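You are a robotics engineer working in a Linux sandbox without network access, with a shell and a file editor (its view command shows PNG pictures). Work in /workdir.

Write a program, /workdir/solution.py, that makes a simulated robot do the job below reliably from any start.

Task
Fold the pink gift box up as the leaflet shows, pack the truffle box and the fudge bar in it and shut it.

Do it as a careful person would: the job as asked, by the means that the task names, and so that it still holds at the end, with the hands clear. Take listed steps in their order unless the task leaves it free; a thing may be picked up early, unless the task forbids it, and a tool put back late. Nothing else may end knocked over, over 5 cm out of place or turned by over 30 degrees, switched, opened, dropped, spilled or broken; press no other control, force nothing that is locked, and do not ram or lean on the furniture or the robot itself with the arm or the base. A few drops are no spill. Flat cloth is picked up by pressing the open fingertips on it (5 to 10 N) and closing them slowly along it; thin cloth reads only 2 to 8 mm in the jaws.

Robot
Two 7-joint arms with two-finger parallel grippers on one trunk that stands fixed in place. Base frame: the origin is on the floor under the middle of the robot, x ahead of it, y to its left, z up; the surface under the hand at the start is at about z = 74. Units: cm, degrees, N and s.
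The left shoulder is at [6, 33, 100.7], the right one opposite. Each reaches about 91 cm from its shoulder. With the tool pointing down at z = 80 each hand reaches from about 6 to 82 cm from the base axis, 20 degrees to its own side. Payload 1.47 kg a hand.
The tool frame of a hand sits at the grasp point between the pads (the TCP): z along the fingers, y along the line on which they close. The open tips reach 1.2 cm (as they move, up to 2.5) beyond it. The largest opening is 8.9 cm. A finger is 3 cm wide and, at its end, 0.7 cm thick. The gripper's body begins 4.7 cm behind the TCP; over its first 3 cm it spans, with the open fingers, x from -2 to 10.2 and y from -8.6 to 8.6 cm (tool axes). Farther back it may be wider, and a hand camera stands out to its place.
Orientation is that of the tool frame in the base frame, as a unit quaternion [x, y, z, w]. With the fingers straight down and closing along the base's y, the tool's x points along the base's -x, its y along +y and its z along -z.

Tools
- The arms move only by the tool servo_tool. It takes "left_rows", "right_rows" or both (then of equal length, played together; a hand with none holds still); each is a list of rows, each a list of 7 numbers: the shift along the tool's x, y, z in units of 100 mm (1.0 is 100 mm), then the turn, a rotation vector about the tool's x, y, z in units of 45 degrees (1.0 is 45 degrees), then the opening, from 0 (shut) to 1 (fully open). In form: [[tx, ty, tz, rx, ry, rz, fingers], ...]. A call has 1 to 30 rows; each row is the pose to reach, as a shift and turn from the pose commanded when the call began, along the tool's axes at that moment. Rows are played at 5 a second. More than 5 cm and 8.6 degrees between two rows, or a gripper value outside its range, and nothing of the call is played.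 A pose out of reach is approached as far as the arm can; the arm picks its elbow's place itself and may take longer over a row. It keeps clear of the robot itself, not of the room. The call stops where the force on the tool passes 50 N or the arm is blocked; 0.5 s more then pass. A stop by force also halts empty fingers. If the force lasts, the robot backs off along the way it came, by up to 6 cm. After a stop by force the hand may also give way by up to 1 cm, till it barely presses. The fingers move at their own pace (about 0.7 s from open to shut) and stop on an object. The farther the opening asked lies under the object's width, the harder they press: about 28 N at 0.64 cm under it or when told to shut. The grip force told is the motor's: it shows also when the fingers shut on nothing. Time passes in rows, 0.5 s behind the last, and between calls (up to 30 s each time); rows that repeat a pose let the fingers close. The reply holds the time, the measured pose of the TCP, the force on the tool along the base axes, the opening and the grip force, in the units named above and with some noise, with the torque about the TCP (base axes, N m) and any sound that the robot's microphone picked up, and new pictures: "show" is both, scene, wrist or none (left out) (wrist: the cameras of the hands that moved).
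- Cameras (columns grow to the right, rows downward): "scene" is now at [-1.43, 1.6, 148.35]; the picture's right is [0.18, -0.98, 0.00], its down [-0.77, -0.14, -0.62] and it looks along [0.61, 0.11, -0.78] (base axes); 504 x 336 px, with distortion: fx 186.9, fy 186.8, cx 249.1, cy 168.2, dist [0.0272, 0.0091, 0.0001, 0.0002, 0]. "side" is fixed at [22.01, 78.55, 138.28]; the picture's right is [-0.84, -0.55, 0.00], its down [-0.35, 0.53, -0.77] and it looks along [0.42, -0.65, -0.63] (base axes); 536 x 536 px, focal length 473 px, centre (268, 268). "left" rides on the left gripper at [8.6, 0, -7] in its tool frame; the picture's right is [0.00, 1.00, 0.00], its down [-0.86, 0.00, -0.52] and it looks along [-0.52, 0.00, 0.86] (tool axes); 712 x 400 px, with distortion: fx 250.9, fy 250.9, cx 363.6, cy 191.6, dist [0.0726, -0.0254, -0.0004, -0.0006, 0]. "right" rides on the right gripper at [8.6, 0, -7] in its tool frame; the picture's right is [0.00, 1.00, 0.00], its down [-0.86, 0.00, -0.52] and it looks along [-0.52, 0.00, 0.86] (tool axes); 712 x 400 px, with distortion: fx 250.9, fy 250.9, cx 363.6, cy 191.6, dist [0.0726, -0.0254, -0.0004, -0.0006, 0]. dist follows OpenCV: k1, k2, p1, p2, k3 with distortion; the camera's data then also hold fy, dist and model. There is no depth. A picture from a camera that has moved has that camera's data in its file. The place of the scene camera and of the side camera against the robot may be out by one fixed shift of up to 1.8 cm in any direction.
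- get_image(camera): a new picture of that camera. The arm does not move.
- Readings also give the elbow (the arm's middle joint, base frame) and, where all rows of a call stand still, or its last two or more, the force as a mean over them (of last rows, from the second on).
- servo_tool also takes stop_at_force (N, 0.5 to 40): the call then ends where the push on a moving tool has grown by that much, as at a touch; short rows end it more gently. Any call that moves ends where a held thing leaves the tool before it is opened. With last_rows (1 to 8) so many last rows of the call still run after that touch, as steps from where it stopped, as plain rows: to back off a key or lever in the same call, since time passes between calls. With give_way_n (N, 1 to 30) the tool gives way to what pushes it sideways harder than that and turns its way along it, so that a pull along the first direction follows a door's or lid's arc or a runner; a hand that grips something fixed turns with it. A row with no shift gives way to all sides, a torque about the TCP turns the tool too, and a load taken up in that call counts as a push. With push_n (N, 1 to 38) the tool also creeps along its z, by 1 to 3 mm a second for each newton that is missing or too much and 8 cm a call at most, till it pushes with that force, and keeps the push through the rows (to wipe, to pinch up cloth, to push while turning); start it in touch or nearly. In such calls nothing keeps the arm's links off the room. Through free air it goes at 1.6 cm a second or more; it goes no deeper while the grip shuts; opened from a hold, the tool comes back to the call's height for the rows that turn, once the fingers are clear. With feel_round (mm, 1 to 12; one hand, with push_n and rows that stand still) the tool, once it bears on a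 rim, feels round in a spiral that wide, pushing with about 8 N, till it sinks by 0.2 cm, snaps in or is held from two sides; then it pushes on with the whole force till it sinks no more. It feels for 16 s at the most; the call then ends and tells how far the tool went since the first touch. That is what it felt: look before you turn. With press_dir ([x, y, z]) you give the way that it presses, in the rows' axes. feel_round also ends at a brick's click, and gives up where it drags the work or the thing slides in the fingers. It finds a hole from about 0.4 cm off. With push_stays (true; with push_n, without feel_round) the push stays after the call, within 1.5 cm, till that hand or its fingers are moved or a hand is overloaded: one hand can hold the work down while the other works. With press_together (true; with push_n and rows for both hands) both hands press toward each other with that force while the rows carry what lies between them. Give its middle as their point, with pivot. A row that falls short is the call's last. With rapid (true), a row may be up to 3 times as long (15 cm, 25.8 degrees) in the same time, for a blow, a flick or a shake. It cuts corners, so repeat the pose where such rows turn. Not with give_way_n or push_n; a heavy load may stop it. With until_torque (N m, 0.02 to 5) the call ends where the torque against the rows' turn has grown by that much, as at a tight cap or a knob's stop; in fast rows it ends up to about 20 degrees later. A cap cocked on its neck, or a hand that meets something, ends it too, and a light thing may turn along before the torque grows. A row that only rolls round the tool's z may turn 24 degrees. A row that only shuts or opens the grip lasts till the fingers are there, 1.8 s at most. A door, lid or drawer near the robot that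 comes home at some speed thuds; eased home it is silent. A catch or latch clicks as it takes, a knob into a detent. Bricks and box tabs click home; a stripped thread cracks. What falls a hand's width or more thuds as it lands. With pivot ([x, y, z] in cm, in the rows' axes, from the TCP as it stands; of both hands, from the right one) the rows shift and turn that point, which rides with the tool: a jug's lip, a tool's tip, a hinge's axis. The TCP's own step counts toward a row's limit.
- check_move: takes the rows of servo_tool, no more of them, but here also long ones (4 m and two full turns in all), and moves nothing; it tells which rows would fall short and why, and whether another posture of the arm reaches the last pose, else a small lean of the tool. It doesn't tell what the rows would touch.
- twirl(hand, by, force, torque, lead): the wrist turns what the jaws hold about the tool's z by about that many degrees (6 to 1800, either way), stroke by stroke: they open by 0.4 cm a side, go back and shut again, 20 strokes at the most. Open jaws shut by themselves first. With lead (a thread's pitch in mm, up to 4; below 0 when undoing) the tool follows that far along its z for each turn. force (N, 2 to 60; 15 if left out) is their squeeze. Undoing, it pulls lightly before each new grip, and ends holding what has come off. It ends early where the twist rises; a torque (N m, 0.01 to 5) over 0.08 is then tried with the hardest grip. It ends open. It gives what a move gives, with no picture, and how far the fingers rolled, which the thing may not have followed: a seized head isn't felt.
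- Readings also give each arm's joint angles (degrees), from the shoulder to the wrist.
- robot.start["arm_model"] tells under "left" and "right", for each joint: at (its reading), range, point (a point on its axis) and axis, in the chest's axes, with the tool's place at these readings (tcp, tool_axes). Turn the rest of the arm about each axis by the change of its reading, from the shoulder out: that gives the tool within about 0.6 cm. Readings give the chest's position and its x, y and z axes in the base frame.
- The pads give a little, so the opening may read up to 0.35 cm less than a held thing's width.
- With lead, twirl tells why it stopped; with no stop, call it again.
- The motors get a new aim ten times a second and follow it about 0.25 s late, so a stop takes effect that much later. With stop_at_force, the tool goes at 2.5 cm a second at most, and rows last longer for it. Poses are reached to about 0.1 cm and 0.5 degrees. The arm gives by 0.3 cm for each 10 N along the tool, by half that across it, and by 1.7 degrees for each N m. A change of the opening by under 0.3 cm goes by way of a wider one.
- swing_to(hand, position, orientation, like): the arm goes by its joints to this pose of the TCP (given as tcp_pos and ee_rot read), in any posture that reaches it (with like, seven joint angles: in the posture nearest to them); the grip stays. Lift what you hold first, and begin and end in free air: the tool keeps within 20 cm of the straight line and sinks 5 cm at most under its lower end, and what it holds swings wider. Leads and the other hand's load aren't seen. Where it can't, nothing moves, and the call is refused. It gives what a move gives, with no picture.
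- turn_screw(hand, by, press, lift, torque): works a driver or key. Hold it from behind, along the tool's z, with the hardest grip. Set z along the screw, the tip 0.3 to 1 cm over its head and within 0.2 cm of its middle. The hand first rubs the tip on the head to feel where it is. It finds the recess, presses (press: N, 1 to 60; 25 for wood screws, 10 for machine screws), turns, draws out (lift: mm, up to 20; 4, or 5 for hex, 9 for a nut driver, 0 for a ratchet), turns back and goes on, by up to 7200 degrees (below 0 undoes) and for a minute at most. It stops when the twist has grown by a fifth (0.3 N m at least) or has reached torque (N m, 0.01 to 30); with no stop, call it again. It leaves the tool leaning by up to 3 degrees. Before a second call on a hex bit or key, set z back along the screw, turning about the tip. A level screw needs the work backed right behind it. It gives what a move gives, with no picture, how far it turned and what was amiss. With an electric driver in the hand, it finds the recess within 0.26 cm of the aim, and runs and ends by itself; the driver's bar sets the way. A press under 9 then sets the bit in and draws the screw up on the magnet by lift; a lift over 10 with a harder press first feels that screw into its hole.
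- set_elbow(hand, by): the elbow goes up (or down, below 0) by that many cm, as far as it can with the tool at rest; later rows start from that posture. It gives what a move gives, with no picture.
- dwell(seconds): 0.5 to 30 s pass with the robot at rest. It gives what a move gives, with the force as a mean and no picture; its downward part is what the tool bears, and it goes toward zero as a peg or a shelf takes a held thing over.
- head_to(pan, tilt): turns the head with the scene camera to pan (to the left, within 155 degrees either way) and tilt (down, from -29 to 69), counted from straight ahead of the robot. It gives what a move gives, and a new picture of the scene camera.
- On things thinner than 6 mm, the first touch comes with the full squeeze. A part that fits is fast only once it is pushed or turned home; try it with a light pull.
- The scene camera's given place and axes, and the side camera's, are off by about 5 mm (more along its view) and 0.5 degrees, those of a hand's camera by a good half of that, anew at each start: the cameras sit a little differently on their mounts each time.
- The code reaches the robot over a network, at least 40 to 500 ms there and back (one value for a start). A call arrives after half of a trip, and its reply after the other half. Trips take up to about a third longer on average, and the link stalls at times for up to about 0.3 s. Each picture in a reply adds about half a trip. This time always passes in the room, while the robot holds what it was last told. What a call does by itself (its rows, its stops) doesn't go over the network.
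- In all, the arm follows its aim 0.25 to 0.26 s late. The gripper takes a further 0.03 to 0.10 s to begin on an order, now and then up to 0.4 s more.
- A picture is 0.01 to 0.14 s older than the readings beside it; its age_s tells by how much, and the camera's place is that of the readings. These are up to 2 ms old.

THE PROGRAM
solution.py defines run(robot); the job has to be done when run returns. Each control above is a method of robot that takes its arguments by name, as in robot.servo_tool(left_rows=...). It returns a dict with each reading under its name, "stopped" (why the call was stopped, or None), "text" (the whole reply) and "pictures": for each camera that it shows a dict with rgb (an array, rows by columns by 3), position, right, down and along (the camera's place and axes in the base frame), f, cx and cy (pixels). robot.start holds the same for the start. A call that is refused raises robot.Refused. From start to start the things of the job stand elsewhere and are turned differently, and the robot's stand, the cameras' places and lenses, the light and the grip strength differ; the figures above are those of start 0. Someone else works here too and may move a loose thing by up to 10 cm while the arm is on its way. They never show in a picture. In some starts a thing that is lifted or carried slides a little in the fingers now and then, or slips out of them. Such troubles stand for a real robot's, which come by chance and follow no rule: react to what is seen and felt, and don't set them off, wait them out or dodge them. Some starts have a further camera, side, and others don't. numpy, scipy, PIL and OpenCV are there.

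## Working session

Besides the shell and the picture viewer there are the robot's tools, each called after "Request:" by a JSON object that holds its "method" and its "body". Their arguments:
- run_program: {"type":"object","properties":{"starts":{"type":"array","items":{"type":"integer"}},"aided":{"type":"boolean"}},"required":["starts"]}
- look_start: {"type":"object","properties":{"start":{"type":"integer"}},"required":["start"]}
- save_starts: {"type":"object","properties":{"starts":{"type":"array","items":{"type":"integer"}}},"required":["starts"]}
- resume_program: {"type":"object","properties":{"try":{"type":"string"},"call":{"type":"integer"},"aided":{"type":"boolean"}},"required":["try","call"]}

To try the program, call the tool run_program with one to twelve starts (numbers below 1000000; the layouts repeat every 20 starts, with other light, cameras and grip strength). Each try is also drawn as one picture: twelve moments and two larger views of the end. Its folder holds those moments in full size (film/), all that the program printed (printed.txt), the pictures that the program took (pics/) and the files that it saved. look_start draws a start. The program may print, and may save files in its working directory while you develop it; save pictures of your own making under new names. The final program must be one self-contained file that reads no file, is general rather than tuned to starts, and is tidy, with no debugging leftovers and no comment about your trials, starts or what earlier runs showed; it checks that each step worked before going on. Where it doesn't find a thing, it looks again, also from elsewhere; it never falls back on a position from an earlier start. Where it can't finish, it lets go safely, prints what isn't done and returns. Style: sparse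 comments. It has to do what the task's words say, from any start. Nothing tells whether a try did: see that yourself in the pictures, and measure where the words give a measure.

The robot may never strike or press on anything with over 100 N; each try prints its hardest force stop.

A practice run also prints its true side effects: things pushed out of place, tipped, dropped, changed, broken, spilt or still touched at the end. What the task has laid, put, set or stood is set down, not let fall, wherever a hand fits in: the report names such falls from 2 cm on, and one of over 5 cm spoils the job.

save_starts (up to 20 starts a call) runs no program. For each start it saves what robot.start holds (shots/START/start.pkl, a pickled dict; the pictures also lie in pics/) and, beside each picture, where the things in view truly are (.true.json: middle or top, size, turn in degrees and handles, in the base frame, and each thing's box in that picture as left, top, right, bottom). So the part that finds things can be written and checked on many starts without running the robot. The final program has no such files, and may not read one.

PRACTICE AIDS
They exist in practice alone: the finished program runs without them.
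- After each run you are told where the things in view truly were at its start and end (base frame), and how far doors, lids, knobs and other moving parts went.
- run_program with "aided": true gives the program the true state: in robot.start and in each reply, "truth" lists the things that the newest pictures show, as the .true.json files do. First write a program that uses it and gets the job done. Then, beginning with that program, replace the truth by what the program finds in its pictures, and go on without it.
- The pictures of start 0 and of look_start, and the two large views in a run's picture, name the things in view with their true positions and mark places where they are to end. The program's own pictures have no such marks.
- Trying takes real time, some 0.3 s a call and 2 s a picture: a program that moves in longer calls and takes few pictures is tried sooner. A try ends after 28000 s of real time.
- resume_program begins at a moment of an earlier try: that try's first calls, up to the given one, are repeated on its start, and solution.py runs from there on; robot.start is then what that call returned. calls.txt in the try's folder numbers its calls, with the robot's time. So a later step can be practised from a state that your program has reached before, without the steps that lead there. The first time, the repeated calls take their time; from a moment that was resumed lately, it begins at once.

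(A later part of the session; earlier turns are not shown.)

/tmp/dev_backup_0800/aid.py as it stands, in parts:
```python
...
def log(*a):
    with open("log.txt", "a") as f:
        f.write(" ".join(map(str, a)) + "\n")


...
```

Request:
{"method": "run_program", "body": {"starts": [21,25,30,28], "aided": true}}

```text
start 21: the program ran to its end; ended at 795 s after 380 calls; force stops 1, the hardest at 50 N; side effects: none; picture: runs/064_start21/film.png
truly, at the start (base frame, cm): pink gift box middle [48.7, 17.8, 74.1], turned -156.0 degrees; truffle box middle [59.9, -24.4, 76.1], turned 92.0 degrees; pink gift box inside top [48.8, 17.5, 74.3], turned -156.0 degrees; fudge bar middle [48.9, -25.3, 76.1], turned 98.0 degrees; pink gift box front wall middle [44.7, 26.8, 74.1], turned to 0.0 degrees (shut 90.0, open 0.0); pink gift box right lid wing middle [45.5, -5.0, 74.1], turned to 0.0 degrees (shut 90.0, open 0.0); pink gift box right front ear middle [32.4, 21.3, 74.1], turned to -0.0 degrees (shut 90.0, open 0.0); marble slab middle [54.4, -24.8, 74.6], turned 95.0 degrees; pink gift box right outer wall middle [35.9, 12.2, 74.1], turned to 0.0 degrees (shut 90.0, open 0.0); pink gift box right wall top middle [32.7, 10.8, 74.1], turned to 0.0 degrees (shut 90.0, open 0.0); pink gift box right inner wall middle [29.5, 9.4, 74.1], turned to 0.0 degrees (shut 90.0, open 0.0); pink gift box tuck flap middle [60.2, -8.5, 74.1], turned to -0.0 degrees (shut 90.0, open 0.0); pink gift box back wall middle [52.6, 8.9, 74.1], turned to -0.0 degrees (shut 90.0, open 0.0); pink gift box right back ear middle [40.2, 3.6, 74.1], turned to 0.0 degrees (shut 90.0, open 0.0); pink gift box lid middle [56.5, 0.0, 74.1], turned to 0.0 degrees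 (shut 90.0, open 0.0); pink gift box left front ear middle [57.1, 32.1, 74.1], turned to -0.0 degrees (shut 90.0, open 0.0)
truly, at the end (base frame, cm): pink gift box middle [51.7, 13.5, 74.1], turned -74.0 degrees; truffle box middle [50.9, 16.8, 75.2], turned -164.0 degrees; pink gift box inside top [52.0, 13.6, 74.3], turned -74.0 degrees; fudge bar middle [52.6, 10.6, 75.2], turned 17.0 degrees; pink gift box left wall top middle [48.7, 23.6, 80.4], turned to 92.1 degrees (shut 90.0, open 0.0); pink gift box right wall top middle [54.6, 3.4, 80.4], turned to 92.5 degrees (shut 90.0, open 0.0); pink gift box right front ear middle [50.9, 2.4, 77.3], turned to 89.6 degrees (shut 90.0, open 0.0); pink gift box left outer wall middle [48.6, 23.9, 77.3], turned to 89.6 degrees (shut 90.0, open 0.0); pink gift box left back ear middle [52.2, 24.6, 77.1], turned to 89.6 degrees (shut 90.0, open 0.0); pink gift box left lid wing middle [48.9, 22.9, 77.9], turned to 89.0 degrees (shut 90.0, open 0.0); pink gift box left inner wall middle [48.8, 23.3, 77.3], turned to 87.2 degrees (shut 90.0, open 0.0); pink gift box right outer wall middle [54.7, 3.1, 77.3], turned to 89.6 degrees (shut 90.0, open 0.0); pink gift box right lid wing middle [54.3, 4.2, 77.9], turned to 89.0 degrees (shut 90.0, open 0.0); pink gift box left front ear middle [45.1, 22.6, 77.3], turned to 89.6 degrees (shut 90.0, open 0.0); pink gift box right inner wall middle [54.5, 3.8, 77.3], turned to 86.9 degrees (shut 90.0, open 0.0); marble slab middle [54.4, -24.8, 74.6], turned 95.0 degrees
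truly, parts that move: pink gift box front wall turns from 90 (shut) to 0 (open) degrees: 0 at the start, -0.1 to 155.2 on the way, 87.5 at the end; pink gift box right lid wing turns from 90 (shut) to 0 (open) degrees: 0 at the start, -0.3 to 89.1 on the way, 89 at the end; pink gift box right front ear turns from 90 (shut) to 0 (open) degrees: -0 at the start, -57.6 to 165.1 on the way, 89.6 at the end; pink gift box right outer wall turns from 90 (shut) to 0 (open) degrees: 0 at the start, 0 to 90.7 on the way, 89.6 at the end; pink gift box right wall top turns from 90 (shut) to 0 (open) degrees: 0 at the start, -0.2 to 98.2 on the way, 92.5 at the end; pink gift box right inner wall turns from 90 (shut) to 0 (open) degrees: 0 at the start, 0 to 104.4 on the way, 86.9 at the end; pink gift box tuck flap turns from 90 (shut) to 0 (open) degrees: -0 at the start, -0 to 96.6 on the way, 88.6 at the end; pink gift box back wall turns from 90 (shut) to 0 (open) degrees: -0 at the start, -0 to 136.6 on the way, 91.1 at the end

start 25: the program ran to its end; ended at 886 s after 389 calls; force stops 0; side effects: none; picture: runs/064_start25/film.png
truly, at the start (base frame, cm): pink gift box middle [58.2, 23.1, 74.1], turned -92.0 degrees; truffle box middle [50.2, -12.4, 76.1], turned 165.0 degrees; pink gift box inside top [58.6, 23.1, 74.3], turned -92.0 degrees; fudge bar middle [48.0, -23.2, 76.1], turned 172.0 degrees; pink gift box front wall middle [48.4, 23.4, 74.1], turned to 0.0 degrees (shut 90.0, open 0.0); marble slab middle [49.1, -17.8, 74.6], turned 168.0 degrees; pink gift box right front ear middle [48.1, 10.0, 74.1], turned to -0.0 degrees (shut 90.0, open 0.0); pink gift box left front ear middle [49.0, 36.9, 74.1], turned to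 -0.0 degrees (shut 90.0, open 0.0); pink gift box right outer wall middle [57.7, 9.1, 74.1], turned to 0.0 degrees (shut 90.0, open 0.0); pink gift box left outer wall middle [58.7, 37.1, 74.1], turned to 0.0 degrees (shut 90.0, open 0.0); pink gift box right wall top middle [57.6, 5.6, 74.1], turned to 0.0 degrees (shut 90.0, open 0.0); pink gift box back wall middle [68.0, 22.8, 74.1], turned to -0.0 degrees (shut 90.0, open 0.0); pink gift box left wall top middle [58.8, 40.6, 74.1], turned to 0.0 degrees (shut 90.0, open 0.0); pink gift box right inner wall middle [57.5, 2.2, 74.1], turned to 0.0 degrees (shut 90.0, open 0.0); pink gift box right back ear middle [67.4, 9.3, 74.1], turned to 0.0 degrees (shut 90.0, open 0.0); pink gift box left back ear middle [68.3, 36.3, 74.1], turned to 0.0 degrees (shut 90.0, open 0.0)
truly, at the end (base frame, cm): pink gift box middle [51.1, 13.2, 74.1], turned -75.0 degrees; truffle box middle [50.7, 16.2, 75.2], turned 15.0 degrees; pink gift box inside top [51.5, 13.3, 74.3], turned -75.0 degrees; fudge bar middle [52.3, 10.0, 75.2], turned 16.0 degrees; marble slab middle [49.1, -17.8, 74.6], turned 168.0 degrees; pink gift box left wall top middle [48.3, 23.3, 80.5], turned to 79.0 degrees (shut 90.0, open 0.0); pink gift box right wall top middle [53.9, 3.0, 80.5], turned to 81.7 degrees (shut 90.0, open 0.0); pink gift box right front ear middle [50.2, 2.0, 77.3], turned to 89.6 degrees (shut 90.0, open 0.0); pink gift box left outer wall middle [48.2, 23.6, 77.3], turned to 89.7 degrees (shut 90.0, open 0.0); pink gift box left back ear middle [51.8, 24.2, 77.1], turned to 89.6 degrees (shut 90.0, open 0.0); pink gift box left lid wing middle [48.5, 22.5, 77.9], turned to 89.0 degrees (shut 90.0, open 0.0); pink gift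 box left inner wall middle [48.4, 22.9, 77.5], turned to 100.2 degrees (shut 90.0, open 0.0); pink gift box right outer wall middle [53.9, 2.7, 77.3], turned to 89.6 degrees (shut 90.0, open 0.0); pink gift box left front ear middle [44.7, 22.3, 77.3], turned to 89.6 degrees (shut 90.0, open 0.0); pink gift box right lid wing middle [53.6, 3.8, 77.9], turned to 89.0 degrees (shut 90.0, open 0.0); pink gift box right inner wall middle [53.8, 3.4, 77.4], turned to 97.6 degrees (shut 90.0, open 0.0)
truly, parts that move: pink gift box front wall turns from 90 (shut) to 0 (open) degrees: 0 at the start, 0 to 155.7 on the way, 87.2 at the end; pink gift box right front ear turns from 90 (shut) to 0 (open) degrees: -0 at the start, -58.6 to 166.7 on the way, 89.6 at the end; pink gift box left front ear turns from 90 (shut) to 0 (open) degrees: -0 at the start, -58.6 to 165.1 on the way, 89.6 at the end; pink gift box right outer wall turns from 90 (shut) to 0 (open) degrees: 0 at the start, 0 to 90.7 on the way, 89.6 at the end; pink gift box left outer wall turns from 90 (shut) to 0 (open) degrees: 0 at the start, -1.3 to 90.4 on the way, 89.7 at the end; pink gift box right wall top turns from 90 (shut) to 0 (open) degrees: 0 at the start, -0.1 to 98.8 on the way, 81.7 at the end; pink gift box back wall turns from 90 (shut) to 0 (open) degrees: -0 at the start, -0 to 136.7 on the way, 91.2 at the end; pink gift box left wall top turns from 90 (shut) to 0 (open) degrees: 0 at the start, -0.2 to 91 on the way, 79 at the end

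start 30: the program ran to its end; ended at 760 s after 358 calls; force stops 0; side effects: none; picture: runs/064_start30/film.png
truly, at the start (base frame, cm): pink gift box middle [53.9, 19.5, 74.1], turned -84.0 degrees; truffle box middle [61.2, -20.2, 76.1], turned 81.0 degrees; pink gift box inside top [54.3, 19.6, 74.3], turned -84.0 degrees; fudge bar middle [50.2, -19.0, 76.1], turned 87.0 degrees; pink gift box front wall middle [44.1, 18.5, 74.1], turned to 0.0 degrees (shut 90.0, open 0.0); marble slab middle [55.7, -19.6, 74.6], turned 84.0 degrees; pink gift box left front ear middle [42.8, 31.9, 74.1], turned to -0.0 degrees (shut 90.0, open 0.0); pink gift box right inner wall middle [56.1, -1.3, 74.1], turned to 0.0 degrees (shut 90.0, open 0.0); pink gift box right front ear middle [45.7, 5.1, 74.1], turned to -0.0 degrees (shut 90.0, open 0.0); pink gift box right wall top middle [55.7, 2.1, 74.1], turned to 0.0 degrees (shut 90.0, open 0.0); pink gift box left outer wall middle [52.4, 33.4, 74.1], turned to 0.0 degrees (shut 90.0, open 0.0); pink gift box right outer wall middle [55.3, 5.6, 74.1], turned to 0.0 degrees (shut 90.0, open 0.0); pink gift box left wall top middle [52.0, 36.9, 74.1], turned to 0.0 degrees (shut 90.0, open 0.0); pink gift box back wall middle [63.6, 20.6, 74.1], turned to -0.0 degrees (shut 90.0, open 0.0); pink gift box left inner wall middle [51.6, 40.3, 74.1], turned to 0.0 degrees (shut 90.0, open 0.0); pink gift box left back ear middle [62.0, 33.9, 74.1], turned to 0.0 degrees (shut 90.0, open 0.0)
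truly, at the end (base frame, cm): pink gift box middle [51.4, 13.0, 74.1], turned -75.0 degrees; truffle box middle [51.1, 16.5, 75.2], turned 15.0 degrees; pink gift box inside top [51.8, 13.1, 74.3], turned -75.0 degrees; fudge bar middle [52.8, 10.4, 75.2], turned -165.0 degrees; pink gift box left wall top middle [48.6, 23.1, 80.4], turned to 92.3 degrees (shut 90.0, open 0.0); pink gift box right wall top middle [54.2, 2.8, 80.4], turned to 92.4 degrees (shut 90.0, open 0.0); marble slab middle [55.7, -19.6, 74.6], turned 84.0 degrees; pink gift box right front ear middle [50.5, 1.8, 77.3], turned to 89.6 degrees (shut 90.0, open 0.0); pink gift box left outer wall middle [48.5, 23.5, 77.3], turned to 89.6 degrees (shut 90.0, open 0.0); pink gift box left back ear middle [52.1, 24.1, 77.1], turned to 89.6 degrees (shut 90.0, open 0.0); pink gift box left lid wing middle [48.8, 22.4, 77.9], turned to 89.0 degrees (shut 90.0, open 0.0); pink gift box left inner wall middle [48.7, 22.8, 77.3], turned to 87.0 degrees (shut 90.0, open 0.0); pink gift box right outer wall middle [54.3, 2.5, 77.3], turned to 89.6 degrees (shut 90.0, open 0.0); pink gift box left front ear middle [44.9, 22.1, 77.3], turned to 89.6 degrees (shut 90.0, open 0.0); pink gift box right lid wing middle [53.9, 3.6, 77.9], turned to 89.0 degrees (shut 90.0, open 0.0); pink gift box right inner wall middle [54.1, 3.2, 77.3], turned to 86.9 degrees (shut 90.0, open 0.0)
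truly, parts that move: pink gift box front wall turns from 90 (shut) to 0 (open) degrees: 0 at the start, 0 to 155.1 on the way, 87.1 at the end; pink gift box left front ear turns from 90 (shut) to 0 (open) degrees: -0 at the start, -56.6 to 165.8 on the way, 89.6 at the end; pink gift box right inner wall turns from 90 (shut) to 0 (open) degrees: 0 at the start, 0 to 110.1 on the way, 86.9 at the end; pink gift box right front ear turns from 90 (shut) to 0 (open) degrees: -0 at the start, -56.6 to 165 on the way, 89.6 at the end; pink gift box right wall top turns from 90 (shut) to 0 (open) degrees: 0 at the start, -0.2 to 96.7 on the way, 92.4 at the end; pink gift box left outer wall turns from 90 (shut) to 0 (open) degrees: 0 at the start, -1.6 to 90.9 on the way, 89.6 at the end; pink gift box right outer wall turns from 90 (shut) to 0 (open) degrees: 0 at the start, 0 to 90.9 on the way, 89.6 at the end; pink gift box left wall top turns from 90 (shut) to 0 (open) degrees: 0 at the start, -0.4 to 92.4 on the way, 92.3 at the end

start 28: the program ran to its end; ended at 468 s after 231 calls; force stops 0; side effects: none; picture: runs/064_start28/film.png
truly, at the start (base frame, cm): pink gift box middle [43.6, 17.2, 74.1], turned -126.0 degrees; truffle box middle [53.4, -16.3, 76.1], turned 90.0 degrees; pink gift box inside top [43.9, 16.9, 74.3], turned -126.0 degrees; fudge bar middle [42.4, -16.9, 76.1], turned 96.0 degrees; marble slab middle [47.9, -16.6, 74.6], turned 93.0 degrees; pink gift box right lid wing middle [52.2, -4.2, 74.1], turned to 0.0 degrees (shut 90.0, open 0.0); pink gift box right back ear middle [43.4, 0.6, 74.1], turned to 0.0 degrees (shut 90.0, open 0.0); pink gift box front wall middle [35.7, 23.0, 74.1], turned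 to 0.0 degrees (shut 90.0, open 0.0); pink gift box back wall middle [51.5, 11.3, 74.1], turned to -0.0 degrees (shut 90.0, open 0.0); pink gift box right inner wall middle [31.2, 0.3, 74.1], turned to 0.0 degrees (shut 90.0, open 0.0); pink gift box right outer wall middle [35.3, 5.9, 74.1], turned to 0.0 degrees (shut 90.0, open 0.0); pink gift box right wall top middle [33.2, 3.1, 74.1], turned to 0.0 degrees (shut 90.0, open 0.0); pink gift box left outer wall middle [51.9, 28.4, 74.1], turned to 0.0 degrees (shut 90.0, open 0.0); pink gift box right front ear middle [27.8, 12.0, 74.1], turned to -0.0 degrees (shut 90.0, open 0.0); pink gift box left front ear middle [43.8, 33.8, 74.1], turned to -0.0 degrees (shut 90.0, open 0.0); pink gift box left back ear middle [59.4, 22.3, 74.1], turned to 0.0 degrees (shut 90.0, open 0.0)
truly, at the end (base frame, cm): pink gift box middle [46.1, 20.7, 74.1], turned -88.0 degrees; truffle box middle [53.4, -16.3, 76.1], turned 90.0 degrees; pink gift box inside top [46.5, 20.7, 74.3], turned -88.0 degrees; fudge bar middle [42.4, -16.9, 76.1], turned 96.0 degrees; pink gift box left inner wall middle [45.4, 39.4, 80.5], turned to 1.2 degrees (shut 90.0, open 0.0); pink gift box left lid wing middle [52.4, 33.0, 87.1], turned to 1.4 degrees (shut 90.0, open 0.0); pink gift box right lid wing middle [53.4, 8.9, 87.1], turned to 0.1 degrees (shut 90.0, open 0.0); pink gift box left wall top middle [45.5, 36.8, 78.3], turned to 1.2 degrees (shut 90.0, open 0.0); pink gift box right wall top middle [46.5, 10.2, 80.5], turned to 77.6 degrees (shut 90.0, open 0.0); pink gift box left outer wall middle [45.6, 34.0, 76.1], turned to 38.0 degrees (shut 90.0, open 0.0); pink gift box right front ear middle [42.5, 10.1, 77.5], turned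 to 89.7 degrees (shut 90.0, open 0.0); pink gift box left front ear middle [41.7, 31.2, 77.5], turned to 86.9 degrees (shut 90.0, open 0.0); pink gift box right outer wall middle [46.5, 9.9, 77.3], turned to 89.7 degrees (shut 90.0, open 0.0); pink gift box right inner wall middle [46.5, 10.6, 77.5], turned to 101.6 degrees (shut 90.0, open 0.0); marble slab middle [47.9, -16.6, 74.6], turned 93.0 degrees; pink gift box left back ear middle [49.4, 31.6, 77.2], turned to 84.4 degrees (shut 90.0, open 0.0)
truly, parts that move: pink gift box right lid wing turns from 90 (shut) to 0 (open) degrees: 0 at the start, 0 to 0.1 on the way, 0.1 at the end; pink gift box right back ear turns from 90 (shut) to 0 (open) degrees: 0 at the start, -1.6 to 135.3 on the way, 89.6 at the end; pink gift box front wall turns from 90 (shut) to 0 (open) degrees: 0 at the start, 0 to 157.4 on the way, 84 at the end; pink gift box back wall turns from 90 (shut) to 0 (open) degrees: -0 at the start, -0 to 135.8 on the way, 88.7 at the end; pink gift box right inner wall turns from 90 (shut) to 0 (open) degrees: 0 at the start, 0 to 105.4 on the way, 101.6 at the end; pink gift box right outer wall turns from 90 (shut) to 0 (open) degrees: 0 at the start, 0 to 91 on the way, 89.7 at the end; pink gift box right wall top turns from 90 (shut) to 0 (open) degrees: 0 at the start, 0 to 98.2 on the way, 77.6 at the end; pink gift box left outer wall turns from 90 (shut) to 0 (open) degrees: 0 at the start, -0.8 to 89.9 on the way, 38 at the end
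```

```bash
cd /workdir/dev; cat > lf <<'E'
#!/bin/bash
# compact log of given run folders
for d in "$@"; do echo "== $d"; sed -E 's/ e\[[^]]*\] a[0-9.]+//g' /workdir/runs/$d/log.txt | cut -c1-${W:-150} | grep -v "^   swing" | grep -v "^  approach .*[0-9] *| err" | sed -E 's/ real=.*\}//'; done
E
chmod +x lf; ./lf 064_start28 | tail -32; for d in 064_start21 064_start25 064_start30; do ./lf $d | grep -E "^==|>>|^#|latch|overh|stop|DONE|FAIL"; done
```

```text
  drag 82/588 w82? 605/693 w4 [38 t=64]  moved [3.1, 5.8] -3.8 | err -0.01 0.06 0.2 
  approach 226/277 w9 [44 t=76]  | err 0.02 0.03 0.2 
  scoop_front 116/172 w9 [51 t=85]  | err -0.08 0.05 0.1 
  raise_front 92/94 w5 [62 t=104] front=33 moved [0.3, 0.4] -0.2 | err 0.19 0.08 0.3 
  raise_front 535/553 w4 [69 t=123] front=83 Lfe=-31 Rfe=-31 | err -0.05 0.12 0.2 
#2 folding the back wall up @69 t=123 (48,20,-19)
  approach 402/426 w2 [72 t=131]  | err -0.06 0.09 0.2 
  bring 526/549 w2 [82 t=150]  | err -0.01 0.12 0.3 
  approach 423/460 w4 [87 t=159]  | err -0.03 0.09 0.3 
  raise_back 98/113 w5 [106 t=197] back=18 | err 0.17 0.25 0.6 Lfe-4
  raise_back 444/463 w4 [116 t=224] Lfe=-28 Rfe=-25 back=64 moved [-0.1, -0.5] -0.8 | err 0.07 0.12 0.4 
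#3 folding the ears in @116 t=224 (50,8,-0)
  approach 328/352 w2 [119 t=230]  | err 0.05 0.13 0.1 
  bring 483/519 w3 [127 t=248] front=83 back=57 | err -0.10 -0.00 0.3 
  approach 336/369 w2 [130 t=251]  | err -0.09 -0.02 0.3 
  fold_ears 209/252 w1 [137 t=269] Lfe=-21 Rbe=72 | err -0.04 0.13 -0.0 Lfe+7
  fold_ears 218/252 w4 [142 t=284] Lfe=-17 Rfe=94 | err -0.01 0.11 0.0 Lfe+11 Rfe+6
  fold_ears 199/219 w1 [154 t=309] Lbe=72 | err -0.21 0.02 0.3 
  fold_ears 199/218 w1 [159 t=323] Lfe=93 | err -0.25 -0.07 0.1 Lfe+6
#4 folding the side walls up @161 t=329 (47,20,-89)
  raise_sides 45/50 w5 [169 t=339] Rfe=93 | err -0.14 0.25 0.6 Lfe+4 Rfe+6
  raise_sides 171/185 w4 [175 t=353] Lo=46 | err -0.19 0.00 0.2 Lfe+4 Rfe+5
  raise_sides 45/52 w2 [186 t=371]  | err 0.02 -0.04 0.3 Rfe+5
  raise_sides 167/184 w2 [194 t=388] Ro=46 | err -0.08 0.04 0.1 
#5 rolling the right wall in @197 t=397 (47,21,-87)
  approach 305/324 w4 [200 t=400]  | err -0.07 0.04 0.3 
  roll_side 202/222 w22 [208 t=419] Lo=40 Ro=91 moved [0.0, -0.4] -1.0 | err 0.07 0.17 0.2 Lbe-11
  latch False [2.23, 2.19, 2.17, 1.96, 1.85, 1.77, 1.7, 1.6, 1.48, 1.28, 3.49]
  >> rolling the right wall in: it did not work
  attempt 597/624 w14 [230 t=461] back=90 Rt=54 Ri=66 moved [-0.1, -0.7] 0.6 | err -0.08 0.05 0.3 Lbe-10 Rt-23 Ri-36
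  >> rolling the right wall in: the right wall has sprung out and curled
FAILED rolling the right wall in 231
== 064_start21
#1 folding the front wall up @13 t=14 (49,18,-156)
   ! [30] stopped in row 30 (left hand): the force on the tool passed its limit at 50 N (the readings are from after the stop)
#2 folding the back wall up @79 t=145 (53,19,-18)
#3 folding the ears in @124 t=245 (52,14,0)
#4 folding the side walls up @168 t=349 (50,14,-89)
#5 rolling the right wall in @205 t=423 (50,14,-88)
   ! [217] stopped in row 11 (right hand): the held thing left the tool
   ! [219] stopped in row 8 (right hand): the held thing left the tool
  latch True [2.22, 2.17, 2.07, 1.89, 1.82, 1.64, 1.43, 0.95, 0.95, 1.01, 1.37, 3.48]
#6 rolling the left wall in @238 t=493 (49,14,-89)
   ! [252] stopped in row 8 (left hand): the held thing left the tool
   ! [254] stopped in row 4 (left hand): the held thing left the tool
   ! [256] stopped in row 3 (left hand): the held thing left the tool
  latch True [2.2, 1.94, 1.8, 1.71, 1.55, 0.97, 0.97, 0.97, 1.44, 3.44]
#7 packing the truffle box @270 t=554 (49,14,-88)
  overhang -0.2 true [ 0.1 -0.1  0.3]
#8 packing the fudge bar @294 t=602 (49,14,-88)
  overhang -0.1 true [0.1 0.  0.2]
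#9 shutting the lid @319 t=646 (49,14,-88)
DONE @380 t=794 real=1647 cpu=57
== 064_start25
#1 folding the front wall up @13 t=19 (58,23,-92)
  >> folding the front wall up: the front wall stayed flat
#2 folding the back wall up @100 t=196 (58,15,-4)
#3 folding the ears in @138 t=290 (61,14,-1)
#4 folding the side walls up @185 t=409 (48,25,-90)
#5 rolling the right wall in @222 t=488 (48,25,-90)
   ! [237] stopped in row 8 (right hand): the held thing left the tool
   ! [240] stopped in row 3 (right hand): the held thing left the tool
  latch True [2.32, 2.07, 2.0, 1.94, 1.71, 0.98, 0.98, 0.98, 1.37, 3.46]
#6 rolling the left wall in @254 t=560 (47,25,-91)
   ! [270] stopped in row 3 (left hand): the held thing left the tool
  latch True [2.23, 1.83, 0.91, 0.91, 0.95, 1.42, 3.43]
#7 packing the truffle box @281 t=618 (47,25,-90)
  overhang -0.5 true [-0.1 -0.   0.2]
#8 packing the fudge bar @315 t=695 (51,13,-75)
  overhang 0.5 true [0.1 0.6 0.1]
#9 shutting the lid @338 t=744 (51,13,-75)
DONE @389 t=884 real=1778 cpu=60
== 064_start30
#1 folding the front wall up @13 t=17 (54,20,-84)
#2 folding the back wall up @67 t=122 (59,14,-5)
#3 folding the ears in @107 t=214 (61,14,-1)
#4 folding the side walls up @156 t=326 (48,19,-90)
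#5 rolling the right wall in @192 t=396 (48,18,-90)
   ! [205] stopped in row 8 (right hand): the held thing left the tool
  latch True [2.08, 1.99, 1.93, 1.63, 1.28, 0.94, 0.94, 0.94, 1.42, 3.47]
#6 rolling the left wall in @222 t=459 (48,18,-91)
   ! [238] stopped in row 3 (left hand): the held thing left the tool
  latch True [2.26, 1.81, 0.91, 0.91, 0.96, 1.34, 3.48]
#7 packing the truffle box @249 t=513 (47,18,-91)
  overhang 0.2 true [-0.1  0.4  0.1]
#8 packing the fudge bar @282 t=576 (51,13,-75)
  overhang 0.2 true [-0.1  0.3  0.3]
#9 shutting the lid @307 t=625 (51,13,-75)
DONE @358 t=759 real=1565 cpu=54
```

```bash
cd /workdir/dev; cat sides.py
```

```text
def ear_path(box, side, end):
    s, back = SIGN[side], end == "back"
    crease = box.crease(f"{side} {end} ear", (s * EAR_U, HALF_V + 4.2 if back else -HALF_V - 3.7))
    path = []
    for a in steps(-24 if back else -80, 140 if back else 168, 12):
        swing = np.radians(np.interp(a, [40, 130], [0, 40]) if back else 0)
        lean, roll = (42, np.interp(a, [20, 70], [-28 * s, 0])) if back else (np.interp(a, [-50, 20], [0, 22]), 0)
        path.append(pushing(crease, a, 4.4, leaning([s * np.cos(swing), -np.sin(swing)], lean, roll)))
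    return path


def rolled(box, side, outer, inner):
    """The side wall with its outer part at one angle and its inner part pointing at another."""
    top = min((inner - outer) / 2, 90)
    return box.folded(**{side + " outer": outer, side + " top": top, side + " inner": inner - outer - top})


def one_finger(point, normal, R, w, finger):
    """Pose in which one finger of the open hand touches a plane at a point, pressing along its normal."""
    outline = (PAD_HALF, 0, 0), (PAD_HALF, PAD_THICK, 0), (1.1, 1.35, -1.0)
    corners = np.array([(-x, finger * (w / 2 + y), z) for x, y, z in outline]) @ R.T
    lead = corners @ normal
    weight = np.exp((lead - lead.max()) / 0.15)
    contact = weight @ corners / weight.sum()
    return finger_at(np.asarray(point, float) - contact - normal * (lead.max() - contact @ normal), R, w)


def nutcracker(point, normal, R, back, back_normal, most):
    """One finger presses at a point while the other reaches to the plane behind it."""
    finger = 1 if R[:, 1] @ back_normal > 0 else -1
    w = most
    for _ in range(2):
        pose = one_finger(point, normal, R, w, finger)
        tip = pose.p + R @ [0, -finger * w / 2, reach(w)]
        w = float(np.clip(w + (tip - back) @ back_normal / max(finger * R[:, 1] @ back_normal, 0.2), 0, most))
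    return one_finger(point, normal, R, w, finger)


def bend(box, side):
    return max(0.0, box[side + " top"] + box[side + " inner"])


def rise(box, side, u=SIDE_END):
    """The angle at which a point of the side flap stands, seen from the flap's foot."""
    R, t = box.placing(side + " inner")
    p = R @ flat([SIGN[side] * u, 0]) + t
    return np.degrees(np.arctan2(p[2] - CARD / 2, SIGN[side] * p[0] - HALF_U))


def flap_shapes(side):
    return [{side + " outer": outer, side + " top": 0.45 * bent, side + " inner": 0.55 * bent}
            for outer, bent in product(steps(0, 90, 7.5), (0, 15, 30, 45, 60, 80, 100, 120))]


def lift_path(box, side, top=98):
    """From below a side flap that stands off the table, up to upright."""
    crease, length, aside = box.crease(side + " outer"), SIDE_END - HALF_U, np.array([SIGN[side], 0, 0])
    path = [ramp(crease, a, length, 35, d, gap=0) for a, d in ((14, -1.5), (14, 1.4), (22, 1.7), (30, 2), (38, 2.2), (46, 2.3))]
    path += [pushing(crease, a, 10.6, leaning(crease.out, 35)) for a in steps(55, top + rise(box, side, 21.4) - box[side + " outer"])]
    return [path[0].moved(aside + UP)] + path


def roll_path(box, side):
    """The top and the inner wall rolled over the ears, with the other finger backing the outer wall."""
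    s, wall = SIGN[side], box.crease(side + " outer")
    # Leaning far toward its own shoulder, the left hand would have a straight wrist.
    lean, v = (21, -2.4) if side == "left" else (35, -1.6)

    def turned(deg):
        return rot([0, s, 0], np.interp(deg, [180, 215], [20, 0])) @ leaning([0, -1], lean)

    def contact(deg):
        hinge = rolled(box, side, 92, deg).crease(side + " inner", (s * 17.8, v)).o
        r, normal = np.interp(deg, [110, 140, 215, 240, 270], [3.7, 4.3, 4.6, 4.5, 3.5]), wall.along(deg + 90)
        return hinge + r * wall.along(deg) - normal * CARD / 2, normal

    first = 105 + min(bend(box, side), 40)
    point, normal = contact(first)
    a, b = Pose(point, leaning(wall.out, 35), 0), Pose(point, turned(first), 0)
    turning, rolling = [touching(point, normal, a.towards(b, k).R) for k in np.linspace(0, 1, 9)], []
    for deg in np.r_[np.linspace(first, 180, 8)[1:], steps(180, 270, 7)[1:]]:
        back = wall.at(90, 3) + np.interp(deg, [140, 190], [1.5, -0.15]) * wall.out
        rolling.append(nutcracker(*contact(deg), turned(deg), back, -wall.out, np.interp(deg, [first, max(150, first + 20)], [0, 7])))
    return turning, rolling


def side_scoop(side, tries=0):
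    crease, length = BLANK.crease(side + " outer"), TAB_END - HALF_U
    path = scoop(crease, length, 97, 1.3, 0.45 + 0.1 * tries, 0.2, 6.0)
    return path, path[-2:-6:-1] + [ramp(crease, a, length, 35, depth, gap=6.0) for a, depth in ((55, 1.5), (42, 1.5), (36, 1), (36, -2))]


def side_stage():
    shape = BLANK.folded(front=88, back=62)
    poses = [("left", LID_GRIP.pose(shape).back(7.5))]
    for side in HANDS:
        poses += [(side, q) for q in (side_scoop(side)[0][0], ear_path(shape, side, "back")[0], roll_path(shape, side)[1][-1])]
    return Stage((53, 16, -90), (-90,), shape, poses, [(0, -HALF_V - 1)])


def fold_ears(job):
    bring(job, side_stage())
    for side in ("right", "left"):
        ends = [end for end in ("back", "front") if job.box[f"{side} {end} ear"] < 60]
        if not ends:
            continue
        grip = FRONT_GRIP[OTHER[side]]
        grip.take(job, front=88)
        for end in ends:
            path = ear_path(job.box, side, end)
            back = path[-2:-9 if end == "back" else -10:-1]
            job.prepare(side, path + back)
            job.hover(side, path[0], 8, 2)
            job.move(side, path + path[-1:] * 3, cm=2.5)
            job.move(side, back, cm=3)
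            job.park(side, 7, 3)
            job.see({f"{side} {end} ear": 72 if end == "back" else 87}, cameras=[side])
        grip.leave(job)


def raise_sides(job):
    bring(job, side_stage(), 4)
    for side in HANDS:
        if job.box[side + " outer"] > 30:
            continue
        grip, (path, back) = FRONT_GRIP[OTHER[side]], side_scoop(side, job.tries)
        if rise(job.box, side) > 14:
            path = lift_path(job.box, side)
            back = path[:0:-1]
        grip.take(job, front=80)
        job.hover(side, path[0], 0, 6)
        job.see()
        job.move(side, [path[0].moved(UP)])
        job.move(side, path + path[-1:] * 3)
        job.move(side, back, cm=3)
        job.park(side, 3, 3)
        job.see({side + " outer": 45}, flap_shapes(side), cameras=[side])
        grip.set(job, front=91)
        grip.leave(job)
        job.box = job.box.folded(front=84)


def latched(side):
    return {side + " outer": 90, side + " top": 80, side + " inner": 99, side + " front ear": 90, side + " back ear": 90}


def latch(job, side, pose):
    """Squeeze the double wall flat and stroke it downward until its tabs click into their slots."""
    arms, before = job.arms, job.arms.clicks
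    for k in range(10):
        gap, q = max(arms.width(side) - 0.3, 1.0) if k else 2.2, pose.moved(-0.2 * min(k, 2) * UP)
        job.move(side, [q.but(w=gap)] * 3 + [q.but(w=0)] * 3)
        if arms.width(side) > 1.15:
            continue
        rest, level = arms.aim[side].but(w=0.45), arms.pose(side).p[2]
        loaded = rest.moved(-job.give(side) @ (17 * UP))
        arms.must({side: [rest] * 3})
        for stroke in (0.9, 1.3, 1.7, 2.1):
            arms.must({side: [loaded.moved(-stroke * UP)] * 3}, cm=0.5)
            if arms.clicks >= before + 2 or level - arms.pose(side).p[2] > 1.1 or arms.force(side)[2] > 30:
                break
        arms.must({side: [arms.aim[side].but(w=1.4)] * 3})
        if arms.clicks > before:
            break
    job.move(side, [pose.but(w=3.5)] * 2 + [pose.but(w=3.5).back(4)])
    return arms.clicks > before


def roll_side(job, side):
    first = OTHER[side] + " inner" not in job.settled
    grip = LID_GRIP if first else FRONT_GRIP[OTHER[side]]
    if bend(job.box, side) > 45:
        raise Stop(f"the {side} wall has sprung out and curled")
    grip.take(job, **({"back": 68} if first else {"front": 84}))
    path = lift_path(job.box, side)
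    whole = path + sum(roll_path(job.box, side), [])
    job.prepare(side, whole + [whole[-1].moved(-2 * UP), whole[-1].back(4)])
    job.hover(side, path[0], 0, 6)
    job.move(side, path + path[-1:] * 2, cm=2.5)
    if first:
        grip.set(job, back=91, lid=job.box["lid"] + 2)
    turning, rolling = roll_path(job.box, side)
    job.move(side, turning + turning[-1:] * 2, cm=2.5)
    job.box = job.box.folded(**{side + " top": job.box[side + " top"] + 6, side + " inner": job.box[side + " inner"] + 5,
                                side + " front ear": 90, side + " back ear": 90})
    job.see({side + " outer": 90})
    if job.box[side + " outer"] < 75:
        raise Stop(f"the {side} wall did not come up")
    for part in (rolling[:9], rolling[9:15], rolling[15:-3]):
        if not job.arms.go({side: [job.box.pose(q) for q in part + part[-1:] * 2]}, cm=2.5):
            nearest = np.argmin([np.linalg.norm(q.p - job.here(side).p) for q in part])
            job.move(side, part[nearest:] + part[-1:] * 2, cm=1.5, deg=4)
        if np.linalg.norm(job.arms.force(side)) > 28:
            raise Stop(f"the {side} inner wall jammed")
    if latch(job, side, rolling[-1].moved(-0.7 * UP)):
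        job.settled.update(latched(side))
    job.park(side, 5, 2)
    grip.leave(job)
    job.box = job.box.folded(lid=0, back=84, **latched(side))
```

```bash
cd /workdir/dev; sed -n 205,231p /workdir/runs/064_start28/trace.txt | cut -c1-260; grep -n -i "click" /workdir/runs/064_start28/*.txt | head; grep -n "clicks" motion.py; ./lf 064_start28 | head -3; grep -n "class Spy" -A48 aid.py
```

```text
205 414.4 servo play<set<roll_side [('l', 10, 0.31, [1.11, 1.58, 3.45], '-44 35 16 111 60 93 -150'), ('r', 0, 0.0, [-0.06, -1.69, 0.55])]
206 418.9 servo play<roll_side [('l', 0, 0.31, [0.01, 1.52, 4.09]), ('r', 19, 0.0, [0.11, -1.14, 0.12], '74 28 -17 105 139 -18 -80')]
207 418.9 get_i view<see<see<roll_side [('l', 0, 0, None), ('r', 0, 0, None)]
208 418.9 get_i view<see<see<roll_side [('l', 0, 0, None), ('r', 0, 0, None)]
209 423.9 servo play<roll_side [('l', 0, 0.31, [0.57, 1.9, 4.35]), ('r', 11, 4.97, [-0.41, -3.71, 4.23], '74 41 -15 91 143 -27 -83')]
210 426.2 servo play<roll_side [('l', 0, 0.31, [0.11, 2.19, 3.99]), ('r', 8, 3.49, [0.62, -2.87, 5.74], '70 51 -9 78 141 -42 -89')]
211 427.7 servo play<roll_side [('l', 0, 0.31, [0.19, 2.07, 4.47]), ('r', 4, 2.56, [1.65, -1.03, 3.06], '70 50 -9 80 141 -40 -88')]
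212 429.8 servo play<latch<latch<roll_side [('l', 0, 0.31, [-0.41, 0.57, 4.31]), ('r', 6, 2.23, [1.47, 3.1, 6.23], '70 49 -10 82 141 -39 -87')]
213 431.9 servo play<latch<latch<roll_side [('l', 0, 0.31, [-0.17, 0.58, 4.0]), ('r', 6, 2.19, [-0.4, 1.31, 10.63], '71 49 -10 83 140 -38 -86')]
214 433.8 servo play<latch<latch<roll_side [('l', 0, 0.31, [-0.32, 0.56, 4.13]), ('r', 6, 2.17, [-1.36, 0.92, 12.2], '71 49 -10 83 140 -38 -86')]
215 436.8 servo play<latch<latch<roll_side [('l', 0, 0.31, [-0.48, 0.56, 4.12]), ('r', 6, 1.96, [0.44, -1.52, 0.72], '71 48 -10 83 140 -38 -86')]
216 439.0 servo play<latch<latch<roll_side [('l', 0, 0.31, [-0.15, 1.11, 4.33]), ('r', 6, 1.85, [0.13, -3.04, 0.76], '71 48 -10 84 140 -38 -85')]
217 441.1 servo play<latch<latch<roll_side [('l', 0, 0.31, [-0.31, 1.72, 4.22]), ('r', 6, 1.77, [0.14, -3.17, 0.7], '70 48 -10 83 140 -38 -86')]
218 443.2 servo play<latch<latch<roll_side [('l', 0, 0.31, [-0.19, 1.67, 4.29]), ('r', 6, 1.7, [0.17, -3.41, 0.73], '70 48 -10 84 140 -38 -85')]
219 445.3 servo play<latch<latch<roll_side [('l', 0, 0.31, [-0.21, 2.28, 4.19]), ('r', 6, 1.6, [-0.48, -3.71, 0.88], '70 48 -10 83 140 -38 -85')]
220 447.2 servo play<latch<latch<roll_side [('l', 0, 0.31, [-0.14, 2.3, 4.4]), ('r', 6, 1.48, [-0.13, -3.34, 0.65], '71 48 -10 83 140 -38 -85')]
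221 449.3 servo play<latch<latch<roll_side [('l', 0, 0.31, [0.14, 2.4, 4.42]), ('r', 6, 1.28, [-1.33, -4.27, 1.31], '70 48 -10 84 140 -38 -85')]
222 450.6 servo play<latch<latch<roll_side [('l', 0, 0.31, [-0.8, 2.1, 4.9]), ('r', 3, 3.49, [-0.8, 0.0, 0.1], '72 44 -8 86 139 -42 -86')]
223 452.9 servo play<fly<park<roll_side [('l', 0, 0.31, [-0.3, 2.2, 4.5]), ('r', 8, 8.88, [0.5, -0.2, 0.3], '65 8 -10 116 139 -42 -99')]
224 455.7 swing swing<swing<park<roll_side [('l', 0, 0.31, [-1.0, 2.3, 3.6]), ('r', 0, 8.88, [-0.5, -0.3, 0.0], '22 -8 -4 140 71 55 -120')]
225 456.8 servo play<swing<park<roll_side [('l', 0, 0.31, [-0.4, 1.31, 4.05]), ('r', 2, 8.88, [-0.04, -0.03, 0.06], '22 -8 -4 140 71 55 -120')]
226 458.9 servo play<leave<roll_side [('l', 3, 4.49, [0.08, 0.06, 0.28], '-44 35 16 111 60 93 -150'), ('r', 0, 8.88, [0.03, 0.11, -0.1])]
227 461.2 servo play<fly<park<leave<roll_side [('l', 8, 8.88, [0.0, -0.2, -0.2], '-50 13 7 112 36 97 -142'), ('r', 0, 8.88, [-0.3, -0.3, 1.0])]
228 461.2 get_i view<see<see [('l', 0, 0, None), ('r', 0, 0, None)]
229 461.2 get_i view<see<see [('l', 0, 0, None), ('r', 0, 0, None)]
230 461.2 get_i view<see<see [('l', 0, 0, None), ('r', 0, 0, None)]
231 467.4 servo play<draw_back [('l', 3, 8.88, [-0.1, -0.1, 0.15], '-50 13 7 112 36 97 -142'), ('r', 3, 8.88, [0.2, -0.1, 0.14], '22 -8 -4 140 71 55 -120')]
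28:        self.robot, self.last, self.clicks = robot, robot.start, 0
71:        self.clicks += str(self.last.get("heard", "")).count("click")
== 064_start28
#1 folding the front wall up @13 t=15 (44,17,-126)
  drag 83/596 w116? 590/762 w5 [25 t=39]  moved [0.0, 4.4] -12.6 | err 0.04 0.01 0.2 
47:class Spy:
48-    """Counts calls and keeps the truth of the pictures."""
49-
50-    def __init__(self, robot, calls=0):
51-        self._robot, self.calls, self.T, self.t = robot, calls, things(robot.start), robot.start["t"]
52-        self.start, self.Refused, self.real, self.widths = robot.start, robot.Refused, {}, {h: [] for h in HANDS}
53-        if "arm_model" not in self.start:
54-            self.start = {**self.start, "arm_model": pickle.load(open("/workdir/shots/7/start.pkl", "rb"))["arm_model"]}
55-
56-    def __getattr__(self, name):
57-        def call(**k):
58-            self.calls += 1
59-            t0 = time.time()
60-            try:
61-                r = getattr(self._robot, name)(**k)
62-            except self.Refused as e:
63-                log("   refused", name, str(e)[:200])
64-                raise
65-            self.t = r.get("t", self.t)
66-            self.real[name[:3]] = self.real.get(name[:3], 0) + time.time() - t0
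67-            with open("trace.txt", "a") as f:
68-                f.write("%d %.1f %s %s %s\n" % (self.calls, self.t, name[:5], sys._getframe(1).f_code.co_name + "<" + "<".join(x.name for x in traceback.extract_stack()[::-1] if x.name not in PLUMBING)[:40],
69-                        [(h[0], len(k.get(h + "_rows", ())), round(r.get(h + "_gripper_width", 0), 2), r.get(h + "_mean force", r.get(h + "_wrist_force")),
70-                          *([" ".join("%.0f" % a for a in r[h + "_joint angles"])] if h + "_rows" in k or k.get("hand") == h else [])) for h in HANDS]))
71-            if "left_joint angles" in r and name != "get_image":
72-                with open("moves.pkl", "ab") as f:
73-                    pickle.dump((self.calls, name, k, {a: r[a] for a in r if a.startswith(("left_", "right_")) or a in ("t", "stopped")}), f)
74-            for h in HANDS:
75-                self.widths[h].append(r.get(h + "_gripper_width"))
76-            if r.get("pictures"):
77-                self.T.update(things(r))
78-            else:
79-                self.T = {}
80-            if name == "swing_to":
81-                log("   swing", k["hand"], np.round(k["like"]).astype(int).tolist(), r["stopped"] or "")
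82-            if name == "servo_tool":
83-                skip = ("stops so far", "left joints allow", "right joints allow", "t:", "left_", "right_", "chest", "head pan", "time")
84-                notes = [l for l in r["text"].split("\n") if l.strip() and not l.startswith(skip) and "by as much as was asked" not in l]
85-                if notes:
86-                    log("   ! [%d]" % self.calls, " / ".join(notes).replace("; the commanded pose is now the measured one", "").replace("approached as far as the arm can", "")[:170])
87-            return r
88-        return call
89-
90-
91-def compare(job, old, tag):
92-    T, box = job.robot.T, job.box
93-    s = " ".join("%s=%.0f" % (SHORT[k], v) for k, v in box.angles.items() if old is None or abs(v - old[k]) >= 2.5)
94-    if old is not None:
95-        d, t = old.local(box.o)[:2], wrapped(box.yaw - old.yaw)
```

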